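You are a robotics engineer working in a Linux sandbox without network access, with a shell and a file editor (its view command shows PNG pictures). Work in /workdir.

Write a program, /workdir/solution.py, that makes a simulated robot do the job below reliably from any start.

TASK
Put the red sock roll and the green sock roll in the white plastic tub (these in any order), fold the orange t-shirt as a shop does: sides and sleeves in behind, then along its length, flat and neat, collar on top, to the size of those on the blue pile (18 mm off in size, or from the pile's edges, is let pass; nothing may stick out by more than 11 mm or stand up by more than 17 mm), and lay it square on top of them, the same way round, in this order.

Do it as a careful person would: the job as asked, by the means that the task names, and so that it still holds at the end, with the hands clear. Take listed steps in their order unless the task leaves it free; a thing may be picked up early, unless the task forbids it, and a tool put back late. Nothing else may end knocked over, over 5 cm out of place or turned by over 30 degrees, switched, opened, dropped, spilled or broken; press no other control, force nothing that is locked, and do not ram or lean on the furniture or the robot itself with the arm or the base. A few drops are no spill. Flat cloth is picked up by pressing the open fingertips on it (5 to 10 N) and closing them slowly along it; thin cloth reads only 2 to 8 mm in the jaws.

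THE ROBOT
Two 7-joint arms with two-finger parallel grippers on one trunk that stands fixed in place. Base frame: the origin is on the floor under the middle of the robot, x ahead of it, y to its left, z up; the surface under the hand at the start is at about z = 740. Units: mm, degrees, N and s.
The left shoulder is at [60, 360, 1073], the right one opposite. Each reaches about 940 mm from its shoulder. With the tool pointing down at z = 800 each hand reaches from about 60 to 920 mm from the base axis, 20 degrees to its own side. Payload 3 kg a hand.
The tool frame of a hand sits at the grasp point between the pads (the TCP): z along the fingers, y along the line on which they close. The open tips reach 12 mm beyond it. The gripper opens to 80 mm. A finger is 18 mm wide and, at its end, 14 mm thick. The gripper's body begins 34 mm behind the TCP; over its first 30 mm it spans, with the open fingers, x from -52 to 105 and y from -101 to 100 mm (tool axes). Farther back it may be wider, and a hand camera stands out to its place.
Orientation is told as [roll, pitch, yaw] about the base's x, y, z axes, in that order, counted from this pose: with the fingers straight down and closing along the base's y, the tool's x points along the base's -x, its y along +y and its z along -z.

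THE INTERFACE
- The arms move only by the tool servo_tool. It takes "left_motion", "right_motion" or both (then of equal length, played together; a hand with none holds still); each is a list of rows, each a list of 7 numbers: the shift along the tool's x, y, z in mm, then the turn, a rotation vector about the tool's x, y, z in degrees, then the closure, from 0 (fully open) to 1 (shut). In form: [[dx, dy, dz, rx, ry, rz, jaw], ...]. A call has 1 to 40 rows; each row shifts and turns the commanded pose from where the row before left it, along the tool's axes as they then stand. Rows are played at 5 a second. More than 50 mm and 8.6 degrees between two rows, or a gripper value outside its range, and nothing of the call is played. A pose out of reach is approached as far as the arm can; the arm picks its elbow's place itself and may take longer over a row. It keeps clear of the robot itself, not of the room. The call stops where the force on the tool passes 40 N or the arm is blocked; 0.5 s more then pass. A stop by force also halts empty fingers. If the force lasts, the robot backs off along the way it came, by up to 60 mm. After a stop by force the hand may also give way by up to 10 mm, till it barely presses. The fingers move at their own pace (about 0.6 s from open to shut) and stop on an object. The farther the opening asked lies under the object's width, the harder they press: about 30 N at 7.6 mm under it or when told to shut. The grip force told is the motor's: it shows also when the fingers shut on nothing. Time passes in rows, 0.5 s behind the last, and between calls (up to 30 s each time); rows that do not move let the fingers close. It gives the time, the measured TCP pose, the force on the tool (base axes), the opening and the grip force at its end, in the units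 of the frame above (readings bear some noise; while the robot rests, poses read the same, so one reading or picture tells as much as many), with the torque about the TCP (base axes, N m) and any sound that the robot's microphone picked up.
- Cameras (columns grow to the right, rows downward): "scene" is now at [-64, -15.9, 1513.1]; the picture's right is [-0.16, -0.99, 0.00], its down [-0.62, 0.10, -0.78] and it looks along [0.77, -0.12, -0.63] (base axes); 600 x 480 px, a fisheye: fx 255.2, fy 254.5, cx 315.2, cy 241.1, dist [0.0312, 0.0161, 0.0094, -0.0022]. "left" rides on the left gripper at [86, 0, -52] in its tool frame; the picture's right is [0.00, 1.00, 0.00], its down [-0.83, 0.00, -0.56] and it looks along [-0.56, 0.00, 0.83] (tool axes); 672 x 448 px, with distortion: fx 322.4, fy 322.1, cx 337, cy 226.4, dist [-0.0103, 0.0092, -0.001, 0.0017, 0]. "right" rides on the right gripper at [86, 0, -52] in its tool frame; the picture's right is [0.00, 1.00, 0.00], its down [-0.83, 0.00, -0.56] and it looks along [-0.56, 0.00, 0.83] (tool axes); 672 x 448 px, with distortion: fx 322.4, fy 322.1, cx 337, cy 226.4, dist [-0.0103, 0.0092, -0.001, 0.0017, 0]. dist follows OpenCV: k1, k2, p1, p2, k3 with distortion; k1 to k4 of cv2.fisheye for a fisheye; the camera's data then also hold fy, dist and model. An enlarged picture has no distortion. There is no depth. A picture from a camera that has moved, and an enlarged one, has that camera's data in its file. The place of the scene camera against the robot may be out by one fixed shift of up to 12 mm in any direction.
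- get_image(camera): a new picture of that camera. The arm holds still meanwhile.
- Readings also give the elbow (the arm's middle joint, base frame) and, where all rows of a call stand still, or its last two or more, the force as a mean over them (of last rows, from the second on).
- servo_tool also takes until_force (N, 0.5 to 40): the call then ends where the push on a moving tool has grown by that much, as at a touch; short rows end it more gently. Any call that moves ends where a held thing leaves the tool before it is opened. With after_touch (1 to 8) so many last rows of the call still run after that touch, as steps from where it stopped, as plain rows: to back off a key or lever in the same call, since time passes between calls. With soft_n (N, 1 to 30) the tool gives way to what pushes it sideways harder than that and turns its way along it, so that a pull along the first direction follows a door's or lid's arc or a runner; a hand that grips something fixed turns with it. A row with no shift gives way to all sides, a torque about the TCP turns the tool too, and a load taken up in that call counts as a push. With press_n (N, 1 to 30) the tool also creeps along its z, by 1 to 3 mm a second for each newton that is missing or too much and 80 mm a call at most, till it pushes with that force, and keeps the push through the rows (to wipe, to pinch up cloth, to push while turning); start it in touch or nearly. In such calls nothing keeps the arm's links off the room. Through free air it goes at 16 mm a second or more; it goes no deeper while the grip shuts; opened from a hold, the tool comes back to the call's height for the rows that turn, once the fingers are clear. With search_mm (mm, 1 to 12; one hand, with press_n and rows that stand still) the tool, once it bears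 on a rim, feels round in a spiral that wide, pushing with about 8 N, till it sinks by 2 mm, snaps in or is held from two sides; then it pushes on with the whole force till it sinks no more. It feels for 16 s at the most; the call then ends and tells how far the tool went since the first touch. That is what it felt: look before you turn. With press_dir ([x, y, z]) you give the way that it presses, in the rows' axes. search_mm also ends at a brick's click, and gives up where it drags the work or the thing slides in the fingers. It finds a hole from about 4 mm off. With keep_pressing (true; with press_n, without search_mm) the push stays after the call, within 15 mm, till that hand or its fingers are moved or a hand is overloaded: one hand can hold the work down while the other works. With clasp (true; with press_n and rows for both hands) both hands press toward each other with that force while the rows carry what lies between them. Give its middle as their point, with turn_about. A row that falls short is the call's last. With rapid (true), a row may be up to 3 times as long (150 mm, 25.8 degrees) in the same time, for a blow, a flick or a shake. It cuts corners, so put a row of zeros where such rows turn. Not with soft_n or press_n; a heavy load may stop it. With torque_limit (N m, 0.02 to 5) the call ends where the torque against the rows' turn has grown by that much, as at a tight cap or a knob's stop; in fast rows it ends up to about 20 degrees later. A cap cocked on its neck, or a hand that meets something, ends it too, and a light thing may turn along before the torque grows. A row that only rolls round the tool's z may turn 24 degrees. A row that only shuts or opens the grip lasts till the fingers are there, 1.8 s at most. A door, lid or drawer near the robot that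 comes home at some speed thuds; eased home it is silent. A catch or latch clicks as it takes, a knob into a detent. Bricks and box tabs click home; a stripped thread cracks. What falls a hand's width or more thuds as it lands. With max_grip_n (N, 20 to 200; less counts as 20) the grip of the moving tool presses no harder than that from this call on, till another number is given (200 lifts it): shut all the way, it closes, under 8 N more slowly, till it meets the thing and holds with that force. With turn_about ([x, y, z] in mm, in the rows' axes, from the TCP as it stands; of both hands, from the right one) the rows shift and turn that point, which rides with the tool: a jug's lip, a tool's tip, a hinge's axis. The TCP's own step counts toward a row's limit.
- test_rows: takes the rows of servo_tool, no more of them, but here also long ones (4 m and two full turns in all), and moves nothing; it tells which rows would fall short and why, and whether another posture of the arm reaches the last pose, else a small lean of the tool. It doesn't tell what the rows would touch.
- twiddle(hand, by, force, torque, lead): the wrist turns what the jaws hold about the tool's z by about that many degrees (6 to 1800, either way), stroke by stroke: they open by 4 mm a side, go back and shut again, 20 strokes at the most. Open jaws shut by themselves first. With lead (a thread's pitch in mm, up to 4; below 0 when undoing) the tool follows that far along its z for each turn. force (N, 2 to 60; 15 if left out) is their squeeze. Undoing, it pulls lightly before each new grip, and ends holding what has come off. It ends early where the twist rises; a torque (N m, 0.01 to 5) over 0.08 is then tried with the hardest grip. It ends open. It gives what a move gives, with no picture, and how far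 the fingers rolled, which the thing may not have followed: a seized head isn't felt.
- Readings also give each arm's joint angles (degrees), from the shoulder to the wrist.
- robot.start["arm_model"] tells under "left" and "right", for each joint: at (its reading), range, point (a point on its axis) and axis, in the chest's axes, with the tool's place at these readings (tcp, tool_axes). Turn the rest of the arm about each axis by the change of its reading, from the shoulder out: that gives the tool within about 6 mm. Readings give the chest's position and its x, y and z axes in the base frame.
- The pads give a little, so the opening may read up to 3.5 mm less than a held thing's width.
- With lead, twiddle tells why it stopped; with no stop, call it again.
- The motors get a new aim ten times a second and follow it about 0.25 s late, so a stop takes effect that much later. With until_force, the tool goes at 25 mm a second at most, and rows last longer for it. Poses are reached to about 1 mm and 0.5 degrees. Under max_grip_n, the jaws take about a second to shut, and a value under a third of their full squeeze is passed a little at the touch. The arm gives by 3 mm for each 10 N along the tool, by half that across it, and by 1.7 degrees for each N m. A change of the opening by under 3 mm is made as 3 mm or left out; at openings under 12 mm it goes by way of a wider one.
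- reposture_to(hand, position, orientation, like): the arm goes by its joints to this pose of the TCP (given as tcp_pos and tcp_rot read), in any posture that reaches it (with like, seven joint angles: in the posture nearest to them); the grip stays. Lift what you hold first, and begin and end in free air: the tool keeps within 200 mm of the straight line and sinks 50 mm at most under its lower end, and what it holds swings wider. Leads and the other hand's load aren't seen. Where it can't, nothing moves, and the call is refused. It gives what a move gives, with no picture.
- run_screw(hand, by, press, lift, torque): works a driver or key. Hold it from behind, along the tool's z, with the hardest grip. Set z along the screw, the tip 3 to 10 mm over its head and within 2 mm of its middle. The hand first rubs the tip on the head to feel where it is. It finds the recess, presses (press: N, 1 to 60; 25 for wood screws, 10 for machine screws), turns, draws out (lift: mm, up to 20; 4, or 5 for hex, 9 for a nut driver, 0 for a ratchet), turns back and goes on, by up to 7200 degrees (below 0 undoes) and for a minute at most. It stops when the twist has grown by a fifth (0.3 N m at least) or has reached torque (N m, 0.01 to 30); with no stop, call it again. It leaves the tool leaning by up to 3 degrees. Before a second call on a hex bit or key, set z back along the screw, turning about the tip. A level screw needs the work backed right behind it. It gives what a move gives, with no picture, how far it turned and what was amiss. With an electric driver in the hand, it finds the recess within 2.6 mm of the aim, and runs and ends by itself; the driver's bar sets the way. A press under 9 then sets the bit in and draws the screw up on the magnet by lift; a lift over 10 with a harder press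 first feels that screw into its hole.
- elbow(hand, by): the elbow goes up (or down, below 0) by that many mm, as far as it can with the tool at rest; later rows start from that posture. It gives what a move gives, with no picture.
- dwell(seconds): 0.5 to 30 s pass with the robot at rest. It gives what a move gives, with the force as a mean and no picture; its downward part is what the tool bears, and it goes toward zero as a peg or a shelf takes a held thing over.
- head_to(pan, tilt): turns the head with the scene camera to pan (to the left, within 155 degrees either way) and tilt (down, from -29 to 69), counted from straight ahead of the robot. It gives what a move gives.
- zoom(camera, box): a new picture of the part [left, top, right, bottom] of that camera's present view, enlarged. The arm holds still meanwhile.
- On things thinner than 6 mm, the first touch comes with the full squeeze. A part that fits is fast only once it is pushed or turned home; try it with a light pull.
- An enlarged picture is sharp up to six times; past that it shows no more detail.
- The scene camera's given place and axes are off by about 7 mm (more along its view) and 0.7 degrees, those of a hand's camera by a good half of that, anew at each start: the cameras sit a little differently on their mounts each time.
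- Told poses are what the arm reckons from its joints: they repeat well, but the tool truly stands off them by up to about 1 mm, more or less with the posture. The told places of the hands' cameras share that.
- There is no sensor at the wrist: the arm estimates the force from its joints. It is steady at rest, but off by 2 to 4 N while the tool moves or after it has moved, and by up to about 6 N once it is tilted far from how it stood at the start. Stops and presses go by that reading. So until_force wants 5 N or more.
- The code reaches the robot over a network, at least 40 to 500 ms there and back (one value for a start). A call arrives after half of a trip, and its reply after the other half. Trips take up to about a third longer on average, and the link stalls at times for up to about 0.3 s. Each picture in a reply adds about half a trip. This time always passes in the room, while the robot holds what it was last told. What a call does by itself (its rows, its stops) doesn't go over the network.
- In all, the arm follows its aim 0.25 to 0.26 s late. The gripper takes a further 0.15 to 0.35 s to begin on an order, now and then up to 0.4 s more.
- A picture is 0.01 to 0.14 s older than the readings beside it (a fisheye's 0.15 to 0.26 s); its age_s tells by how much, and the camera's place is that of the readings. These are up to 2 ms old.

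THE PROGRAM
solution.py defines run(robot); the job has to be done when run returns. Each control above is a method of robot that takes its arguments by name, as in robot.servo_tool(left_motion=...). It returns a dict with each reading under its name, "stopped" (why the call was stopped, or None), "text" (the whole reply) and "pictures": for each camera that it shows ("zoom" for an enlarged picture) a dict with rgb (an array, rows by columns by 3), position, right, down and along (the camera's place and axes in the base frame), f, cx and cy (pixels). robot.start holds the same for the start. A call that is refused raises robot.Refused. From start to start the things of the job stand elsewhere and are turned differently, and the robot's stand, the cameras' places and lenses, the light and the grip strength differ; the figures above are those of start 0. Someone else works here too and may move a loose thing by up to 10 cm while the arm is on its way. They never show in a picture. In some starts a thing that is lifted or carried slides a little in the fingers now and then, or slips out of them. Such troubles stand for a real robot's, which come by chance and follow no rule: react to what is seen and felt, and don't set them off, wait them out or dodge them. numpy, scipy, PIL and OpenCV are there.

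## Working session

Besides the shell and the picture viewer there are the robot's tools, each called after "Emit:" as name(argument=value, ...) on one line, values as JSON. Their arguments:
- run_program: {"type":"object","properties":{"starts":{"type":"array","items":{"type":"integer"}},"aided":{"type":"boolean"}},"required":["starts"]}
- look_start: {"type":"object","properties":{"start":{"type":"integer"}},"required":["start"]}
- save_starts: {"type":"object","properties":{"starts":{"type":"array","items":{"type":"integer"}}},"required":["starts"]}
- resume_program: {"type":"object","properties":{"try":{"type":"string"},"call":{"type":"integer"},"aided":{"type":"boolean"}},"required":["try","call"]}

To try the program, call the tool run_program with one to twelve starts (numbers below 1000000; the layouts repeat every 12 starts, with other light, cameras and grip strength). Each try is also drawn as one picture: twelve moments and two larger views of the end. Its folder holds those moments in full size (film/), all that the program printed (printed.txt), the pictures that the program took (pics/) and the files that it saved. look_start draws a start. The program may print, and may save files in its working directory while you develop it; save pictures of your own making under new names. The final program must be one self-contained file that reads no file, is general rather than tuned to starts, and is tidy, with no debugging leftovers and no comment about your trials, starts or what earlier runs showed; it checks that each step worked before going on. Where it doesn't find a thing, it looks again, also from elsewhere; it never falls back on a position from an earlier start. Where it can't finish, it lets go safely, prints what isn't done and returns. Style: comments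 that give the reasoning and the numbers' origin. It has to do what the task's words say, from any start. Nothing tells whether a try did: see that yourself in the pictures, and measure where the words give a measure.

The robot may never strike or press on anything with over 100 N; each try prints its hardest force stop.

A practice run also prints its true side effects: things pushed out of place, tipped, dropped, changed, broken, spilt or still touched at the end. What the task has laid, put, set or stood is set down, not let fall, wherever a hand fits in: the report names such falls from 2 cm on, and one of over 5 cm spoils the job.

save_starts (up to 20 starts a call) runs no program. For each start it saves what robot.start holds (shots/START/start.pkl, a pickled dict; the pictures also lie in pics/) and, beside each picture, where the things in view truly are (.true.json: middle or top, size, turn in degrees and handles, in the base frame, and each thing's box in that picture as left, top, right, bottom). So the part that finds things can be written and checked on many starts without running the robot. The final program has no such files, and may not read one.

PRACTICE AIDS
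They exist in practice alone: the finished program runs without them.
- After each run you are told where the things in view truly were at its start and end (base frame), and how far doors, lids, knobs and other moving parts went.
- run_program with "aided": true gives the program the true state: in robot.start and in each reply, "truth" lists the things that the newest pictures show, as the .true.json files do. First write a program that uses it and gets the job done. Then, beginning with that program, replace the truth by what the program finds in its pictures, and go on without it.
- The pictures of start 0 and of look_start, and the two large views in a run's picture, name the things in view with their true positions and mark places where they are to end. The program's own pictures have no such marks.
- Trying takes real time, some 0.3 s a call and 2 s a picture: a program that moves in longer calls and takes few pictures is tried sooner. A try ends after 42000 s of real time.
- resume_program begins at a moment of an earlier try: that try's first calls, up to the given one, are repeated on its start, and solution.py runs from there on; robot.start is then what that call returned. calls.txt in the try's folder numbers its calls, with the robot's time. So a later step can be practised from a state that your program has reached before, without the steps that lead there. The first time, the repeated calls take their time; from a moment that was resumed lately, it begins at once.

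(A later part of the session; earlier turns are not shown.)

View /workdir/runs/022_start11/film.png

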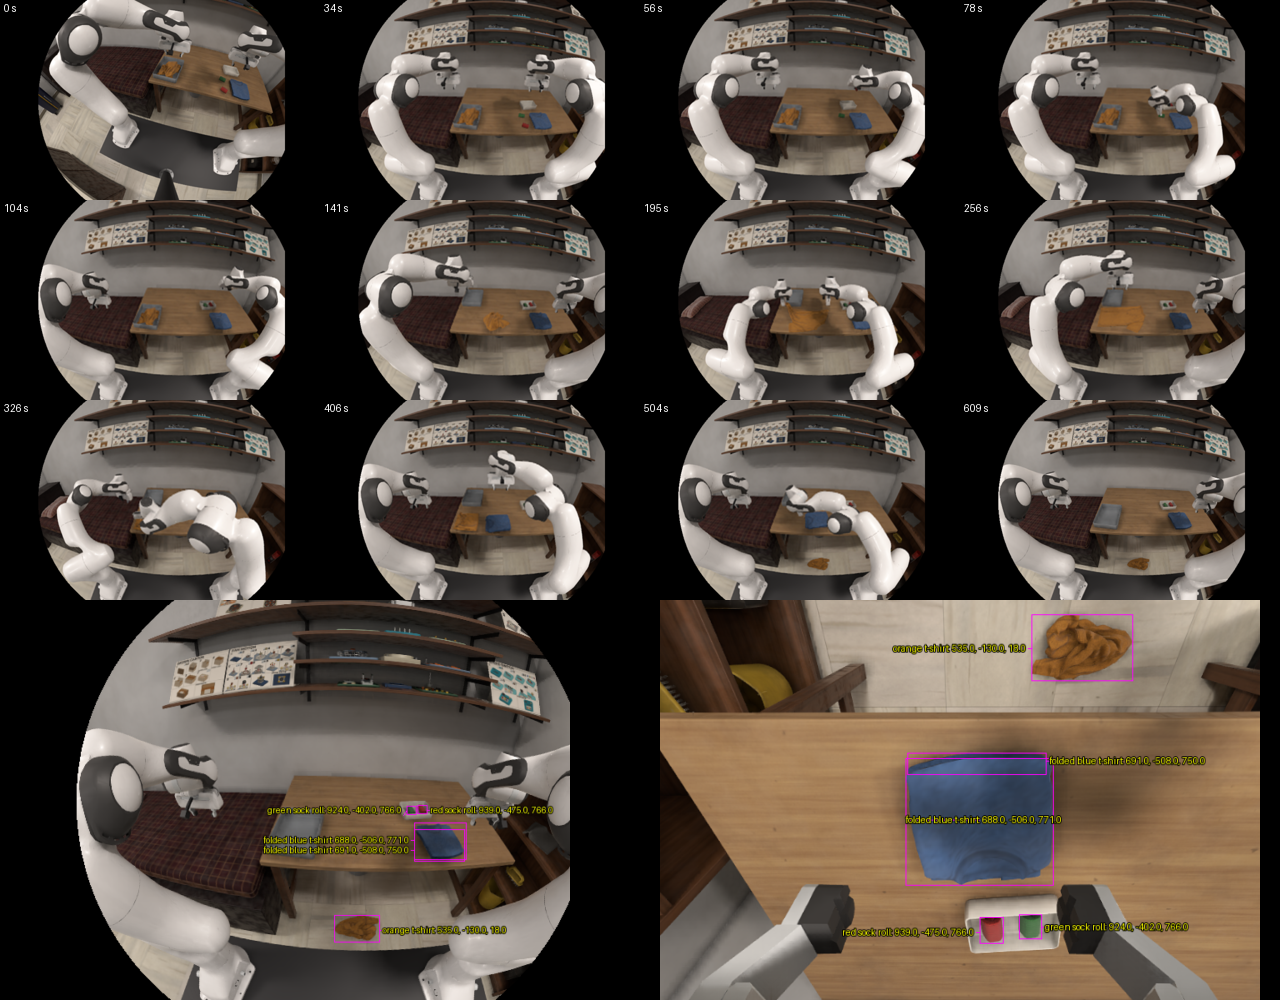

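```bash
cd /workdir && ls && wc -l src/*.py
```

```text
__pycache__
build.sh
colstat.py
dev.py
ed.py
fake.py
hm2.py
hmap.py
kin.py
layouts.py
mkstate.py
mont.py
packet.py
pics
pk.py
planview.py
pv9.py
runs
shots
show.py
sim
solution.py
src
src_v1
src_v2
src_v3
src_v4
src_v5
src_v6
src_v7
src_v8
src_v9
stage.py
start0
t1.py
t_clash.py
t_e.py
t_edges.py
t_face.py
t_face2.py
t_fail.py
t_fake7.py
t_find.py
t_fit.py
t_hang.py
t_neat.py
t_probe.py
t_reach.py
t_sock.py
t_sock2.py
t_tub.py
t_wood.py
view
    76 src/a_head.py
   197 src/b_arms.py
   117 src/base0.py
   254 src/c_vision.py
   197 src/d_cell.py
   139 src/e_socks.py
   141 src/f_outline.py
   106 src/g_cloth.py
   204 src/h_open.py
   244 src/i_fold.py
    99 src/j_run.py
    64 src/spy.py
     1 src/starts.py
     3 src/state.py
    16 src/x1.py
    49 src/x10.py
    47 src/x11.py
    23 src/x12.py
    37 src/x13.py
    29 src/x14.py
    50 src/x15.py
    78 src/x16.py
    38 src/x17.py
    19 src/x2.py
    36 src/x3.py
    58 src/x4.py
    32 src/x5.py
    43 src/x6.py
    45 src/x7.py
    47 src/x8.py
    74 src/x9.py
  2563 total
```

```bash
cd /workdir && cat src/a_head.py src/b_arms.py src/g_cloth.py
```

```text
"""Put two sock rolls in the tub, fold the orange t-shirt and lay it on the blue pile."""
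import cv2
import numpy as np
from scipy.ndimage import binary_fill_holes, map_coordinates
from scipy.optimize import least_squares
from scipy.spatial.transform import Rotation

HANDS = ("left", "right")
OTHER = {"left": "right", "right": "left"}
SIDE = {"left": 1.0, "right": -1.0}           # sign of the arm's side along the base's y

TABLE = 740.0                                 # height of the top, from the robot's description
TIPS = 12.0                                   # the finger tips reach this far beyond the TCP
SHUT = 0.0                                    # jaw openings are given in mm throughout
OPEN = 80.0


class Trouble(Exception):
    """A step did not work and there is no safe way to go on with it."""


class Lost(Exception):
    """The shirt is out of reach for good."""


def unit(v):
    v = np.asarray(v, float)
    return v / (np.linalg.norm(v) + 1e-9)


def heading(degrees):
    return np.array([np.cos(np.radians(degrees)), np.sin(np.radians(degrees))])


def bearing(v):
    return float(np.degrees(np.arctan2(v[1], v[0])))


def across(v):
    """The flat vector a quarter turn to the left of v."""
    return np.array([-v[1], v[0]], float)


def wrap(degrees, period=360.0):
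    return (degrees + period / 2) % period - period / 2


class Box:
    """An upright box on the table: middle, bearing of its length, length, width, top height."""

    def __init__(self, middle, turn, length, width, top):
        self.middle, self.turn = np.asarray(middle, float), turn
        self.length, self.width, self.top = length, width, top

    def moved(self, middle, turn):
        return Box(middle, turn, self.length, self.width, self.top)

    def turned_like(self, turn):
        """The same box, with the side that points nearest to that bearing counted as its length."""
        quarters = round((turn - self.turn) / 90)
        sides = (self.width, self.length) if quarters % 2 else (self.length, self.width)
        return Box(self.middle, self.turn + 90 * quarters, *sides, self.top)

    def local(self, points):
        d = np.asarray(points, float)[..., :2] - self.middle
        return d @ heading(self.turn), d @ across(heading(self.turn))

    def gap(self, points):
        """Flat distance of points from the box, below zero inside it."""
        a, b = self.local(points)
        a, b = np.abs(a) - self.length / 2, np.abs(b) - self.width / 2
        return np.hypot(np.maximum(a, 0), np.maximum(b, 0)) + np.minimum(np.maximum(a, b), 0)

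    def corners(self):
        a, b = heading(self.turn) * self.length / 2, across(heading(self.turn)) * self.width / 2
        return self.middle + np.array([a + b, a - b, -a - b, -a + b])


# ---------------------------------------------------------------- arms
# A pose is [x, y, z, yaw, lean x, lean y, opening]. The place is that between the finger tips.
# The fingers point down, are turned by yaw about the vertical, and their tips are then swung by
# the lean (degrees) toward that flat direction. Unlike a rotation matrix this keeps count of
# which way round the wrist is wound. The camera is on the side opposite to heading(yaw).

DOWN = np.diag([-1.0, 1.0, -1.0])             # tool axes with the fingers down and yaw 0
ROW_SHIFT, ROW_TURN = 47.0, 8.3               # just under the limits of a row, 50 mm and 8.6 degrees
# From the arm model: the wrist centre lies 219 mm behind the tips and 88 mm to the side, and is
# 719 mm from the shoulder with the elbow straight. The margin keeps the elbow a little bent.
WRIST_BACK, WRIST_ASIDE, WRIST_REACH = 219.0, 88.0, 706.0


def shoulder(hand):
    return np.array([60.0, 360.0 * SIDE[hand], 1073.0])


def pose(xy, z, yaw=0.0, opening=OPEN, lean=(0.0, 0.0)):
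    return np.array([xy[0], xy[1], z, yaw, lean[0], lean[1], opening], float)


def changed(p, xy=None, z=None, yaw=None, opening=None, lean=None):
    """A copy of pose p with the named parts replaced."""
    return pose(p[:2] if xy is None else xy, p[2] if z is None else z, p[3] if yaw is None else yaw,
                p[6] if opening is None else opening, p[4:6] if lean is None else lean)


def swing(lean):
    return Rotation.from_rotvec([lean[1], -lean[0], 0.0], degrees=True).as_matrix()


def tool_axes(p):
    return swing(p[4:6]) @ Rotation.from_euler("z", p[3], degrees=True).as_matrix() @ DOWN


def tcp(p):
    return p[:3] - TIPS * tool_axes(p)[:, 2]


def drawn_back(p, distance):
    """Pose p, drawn back along its fingers."""
    return np.r_[p[:3] - distance * tool_axes(p)[:, 2], p[3:]]


def touching(p, level=TABLE):
    """Pose p at the height at which the lowest corner of its fingers, 18 by 14 mm, meets the level."""
    axes = tool_axes(p)
    return changed(p, z=level + 9 * abs(axes[2, 0]) + (p[6] / 2 + 14) * abs(axes[2, 1]))


def wrist_distance(hand, p):
    along = tool_axes(p)[:, 2]
    out = p[:3] - WRIST_BACK * along - shoulder(hand)
    return np.linalg.norm(out - WRIST_ASIDE * unit(out - (out @ along) * along))


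def reachable(hand, p, front=0.0):
    """Pose p, leaned away from the shoulder as the arm's length needs.

    It is raised if the gripper's body would then touch the table, which begins at x = front.
    """
    away = unit(p[:2] - shoulder(hand)[:2])
    for extra in range(71):
        q = changed(p, lean=p[4:6] + extra * away)
        if wrist_distance(hand, q) <= WRIST_REACH:
            body = body_points(q)
            return changed(q, z=q[2] + TABLE + 4 - body[body[:, 0] > front - 25, 2].min(initial=TABLE + 4))
    raise Trouble("the %s hand cannot reach %s" % (hand, np.round(p[:3])))


def yaw_fits(hand, xy, yaw):
    """The last joint turns 209 degrees one way and 119 the other, counted from the arm's plane."""
    turn = (yaw - bearing(np.asarray(xy) - shoulder(hand)[:2])) * SIDE[hand]
    return -197.0 < turn < 107.0


# The underside of the gripper's body and of its camera, in the tool's axes.
BODY = np.array([(x, y, -34.0) for x in (-34, 0, 34) for y in np.linspace(-101, 101, 9)]
                + [(-52, y, -50.0) for y in (-40, 0, 40)]
                + [(x, y, -34.0) for x in (65, 85, 105) for y in (-25, 0, 25)])


def body_points(p):
    return tcp(p) + BODY @ tool_axes(p).T


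def clearance(p, boxes):
    """Least distance of the hand, but for its tips, from the table and from the boxes on it."""
    fingers = [(x, s * (p[6] / 2 + d), z) for x in (-10, 10) for s in (-1, 1) for d, z in ((16, 0.0), (32, -22.0))]
    points = tcp(p) + np.vstack([BODY, fingers]) @ tool_axes(p).T
    least = points[:, 2].min() - TABLE
    for box in boxes:
        least = min(least, np.maximum(box.gap(points), points[:, 2] - box.top).min())
    return least


class Arms:
    """Moves both hands through poses given in the base frame."""

    def __init__(self, robot):
        self.robot = robot
        self.now = robot.start
        self.front = 0.0                      # x of the table's front edge, once it is known
        self.yaw = {h: 0.0 for h in HANDS}
        self.opening = {h: min(self.width(h), OPEN) for h in HANDS}

    def width(self, hand):
        return self.now[hand + "_width"]

    def force(self, hand):
        return np.array(self.now[hand + "_ft_force"], float)

    def holds(self, hand):
        """Cloth reads 2 to 8 mm in shut jaws, empty ones read 0."""
        return self.opening[hand] == SHUT and self.width(hand) > 0.8

    def at(self, hand):
        """The measured pose, with the opening last asked for."""
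        axes = Rotation.from_euler("xyz", self.now[hand + "_tcp_rot"], degrees=True).as_matrix() @ DOWN
        lean = unit(axes[:2, 2]) * np.degrees(np.arccos(np.clip(-axes[2, 2], -1, 1)))
        yaw = bearing((swing(lean).T @ axes @ DOWN)[:2, 0])
        yaw = self.yaw[hand] + wrap(yaw - self.yaw[hand])
        return np.array([*(self.now[hand + "_tcp_pos"] + TIPS * axes[:, 2]), yaw, *lean, self.opening[hand]])

    def _rows(self, hand, poses):
        rows, last = [], self.at(hand)
        for p in poses:
            axes = tool_axes(last)
            turn = Rotation.from_matrix(axes.T @ tool_axes(p)).as_rotvec(degrees=True)
            rows.append([float(v) for v in (*(axes.T @ (tcp(p) - tcp(last))), *turn, np.clip(1 - p[6] / OPEN, 0, 1))])
            last = p
        return rows

    def _leg(self, begin, end, rows, speed):
        """Equal steps for all hands from one set of poses to the next, each within a row's limits."""
        for hand in begin:
            rows = max(rows, int(np.ceil(np.linalg.norm(end[hand][:3] - begin[hand][:3]) / speed)))
        while True:
            steps = {}
            for hand in begin:
                line = [begin[hand] + (end[hand] - begin[hand]) * k / rows for k in range(rows + 1)]
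                steps[hand] = [line[0]] + [reachable(hand, p, self.front) for p in line[1:]]
            turn = max(np.degrees(Rotation.from_matrix(tool_axes(p).T @ tool_axes(q)).magnitude())
                       for s in steps.values() for p, q in zip(s, s[1:]))
            wound = max(abs(end[h][3] - begin[h][3]) / rows for h in begin)
            if max(turn, wound) <= ROW_TURN or rows > 60:
                return {hand: s[1:] for hand, s in steps.items()}
            rows += 1

    def go(self, *legs, **options):
        """Play legs, each {hand: pose} with an optional "speed" (mm a row) or least number of "rows".

        A hand that a leg does not name stays where it is. Returns False if a call was cut short.
        """
        hands = [h for h in HANDS if any(h in leg for leg in legs)]
        path = {h: [] for h in hands}
        last = {h: self.at(h) for h in hands}
        for leg in legs:
            end = {h: leg.get(h, last[h]) for h in hands}
            steps = self._leg(last, end, leg.get("rows", 1), leg.get("speed", ROW_SHIFT))
            for hand in hands:
                path[hand] += steps[hand]
                last[hand] = steps[hand][-1]
        for k in range(0, len(path[hands[0]]), 40):
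            part = {h: path[h][k:k + 40] for h in hands}
            try:
                self.now = self.robot.servo_tool(**{h + "_motion": self._rows(h, part[h]) for h in hands}, **options)
            except self.robot.Refused as refusal:
                raise Trouble("a move was refused: %s" % refusal) from None
            off = {h: np.linalg.norm([tcp(p) - self.now[h + "_tcp_pos"] for p in part[h]], axis=1) for h in hands}
            cut = bool(self.now["stopped"]) or "out of reach" in self.now["text"]
            reached = int(np.argmin(sum(off.values()))) if cut else -1
            for hand in hands:
                self.yaw[hand], self.opening[hand] = part[hand][reached][3], round(part[hand][reached][6], 3)
            if cut:
                return False
        return True

    def must(self, *legs, **options):
        if not self.go(*legs, **options):
            raise Trouble("a move was cut short: %s" % (self.now["stopped"] or "out of reach"))

    def reposture(self, hand, p, like):
        """Take an empty hand through free air to pose p, in the posture nearest to those joint angles."""
        angles = Rotation.from_matrix(tool_axes(p) @ DOWN).as_euler("xyz", degrees=True)
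        try:
            self.now = self.robot.reposture_to(hand=hand, position=tcp(p).tolist(), orientation=angles.tolist(), like=like)
            self.yaw[hand] = p[3]
        except self.robot.Refused:
            self.must({hand: changed(p, opening=self.opening[hand])})

    def raise_elbows(self, hands=HANDS):
        """The elbows drift from move to move. At their highest they leave the most room between the arms."""
        for hand in hands:
            self.now = self.robot.elbow(hand=hand, by=200)


# ---------------------------------------------------------------- handling cloth

PINCH_FORCE = 8.0                             # flat cloth wants 5 to 10 N
PINCH = 40.0                                  # opening that gathers a ridge of 20 mm between the pads
RIDGE = PINCH / 2
LOOSE = 48.0                                  # opening that lets a bunch of cloth go
AJAR = 16.0                                   # and one that just frees a ridge
PLY = 0.95                                    # what each ply of cloth adds to the reading of shut jaws


def pinch_pose(cell, hand, xy, ridge, opening=PINCH, slack=0.0, level=TABLE):
    """The best pose that pinches up a ridge with about that bearing at the flat point xy.

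    The hand leans where reach or the things on the table ask for it, rather about the line of
    closing than along it, since both tips should touch.
    """
    options = [(abs(tilt) + 3 * abs(cant) + 0.8 * abs(off) + 0.1 * abs(yaw - ridge), yaw, tilt, cant)
               for off in np.arange(-slack, slack + 1, 10.0) for k in range(-2, 3)
               for yaw in [ridge + off + 180 * k] if yaw_fits(hand, xy, yaw)
               for tilt in range(-36, 21, 4) for cant in (-12, -6, 0, 6, 12)]
    for _, yaw, tilt, cant in sorted(options):
        p = touching(pose(xy, level, yaw, opening, tilt * heading(yaw) + cant * across(heading(yaw))), level)
        if wrist_distance(hand, p) <= WRIST_REACH and clearance(p, cell.obstacles()) >= 5:
            return p
    raise Trouble("the %s hand cannot pinch at %s" % (hand, np.round(xy)))


def pinch(cell, plies=4, **grips):
    """Press the open tips on the cloth and shut them. A hand that caught too little tries again, wider and slower.

    A ridge of both the shirt's front and back has four plies. Held by one of them, the other would slide askew.
    """
    arms = cell.arms

    def above(height, speed):
        return {**{h: drawn_back(p, height) for h, p in grips.items()}, "speed": speed}

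    arms.must(above(85, ROW_SHIFT), above(35, 25), above(8, 14))
    for closing_rows, wider in ((1, 8.0), (3, 18.0), (3, None)):
        here = {h: arms.at(h) for h in grips}
        # Pressing creeps at 16 mm a second or more. Seven rows cover the last 8 mm and build up the force.
        if not arms.go({**here, "rows": 7}, {**{h: changed(p, opening=SHUT) for h, p in here.items()}, "rows": closing_rows},
                       press_n=PINCH_FORCE):
            arms.go({h: changed(arms.at(h), opening=SHUT) for h in grips})
        least = (plies - 1) * PLY if wider else 0.0
        grips = {h: p for h, p in grips.items() if not arms.holds(h) or arms.width(h) < least}
        if not grips:
            return
        if wider:
            opened_wider = {h: changed(arms.at(h), opening=p[6] + wider) for h, p in grips.items()}
            arms.go({h: drawn_back(changed(p, opening=SHUT), 4) for h, p in opened_wider.items()},
                    {h: drawn_back(p, 4) for h, p in opened_wider.items()}, {h: drawn_back(p, 8) for h, p in opened_wider.items()})
    raise Trouble("a pinch caught no cloth")


def pinch_tip(cell, hand, tip, inward):
    """Take a corner of the shirt, with the ridge running into the cloth."""
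    ridge = -90 * SIDE[hand] + wrap(bearing(inward) + 90 * SIDE[hand])
    pinch(cell, **{hand: pinch_pose(cell, hand, tip + 17 * inward, ridge, 46.0, slack=40.0)})


def carry(cell, *legs, **options):
    """Move hands that hold the shirt, and make sure that they still do."""
    holding = [h for h in HANDS if cell.arms.holds(h)]
    done = cell.arms.go(*legs, **options)
    if not all(cell.arms.holds(h) for h in holding if cell.arms.opening[h] == SHUT):
        raise Trouble("the shirt slipped out of the fingers")
    if not done and not options:
        raise Trouble("a move with the shirt was cut short: %s" % (cell.arms.now["stopped"] or "out of reach"))
    return done


def release(poses):
    """The legs that let the cloth go at these poses and rise from it."""
    loose = {h: changed(p, opening=LOOSE) for h, p in poses.items() if h in HANDS}
    return [loose, {**{h: changed(p, z=p[2] + 40) for h, p in loose.items()}, "speed": 20},
            {h: changed(p, z=max(p[2] + 60, CLEAR)) for h, p in loose.items()}]


def lay_off(poses, forward, stroke):
    """The legs that let a fold's edge go, so that it falls that way.

    As the fingers open, the hand moves on by the stroke, lest the rear one push the cloth back.
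    """
    ajar = {h: changed(p, opening=AJAR) for h, p in poses.items() if h in HANDS}
    wide = {h: changed(p, xy=p[:2] + stroke * forward, opening=AJAR + 40) for h, p in ajar.items()}
    return [ajar, {**wide, "rows": 3 if stroke else 1}, {**{h: changed(p, z=p[2] + 40) for h, p in wide.items()}, "speed": 16},
            {h: changed(p, z=p[2] + 105) for h, p in wide.items()}]


def keep_one(cell):
    """Open and park the hands, but for one that has hold of the shirt. Returns that hand, or None."""
    arms = cell.arms
    kept = next((h for h in HANDS if arms.holds(h)), None)
    arms.go({h: changed(arms.at(h), opening=OPEN) for h in HANDS if h != kept})
    if kept:
        cell.travel(**{OTHER[kept]: cell.parked(OTHER[kept])})
    else:
        cell.rest()
    return kept


def look(cell, hand, y, z=TABLE + 3):
    return Sight(cell.view(hand, y), z, cell.front + 4)
```

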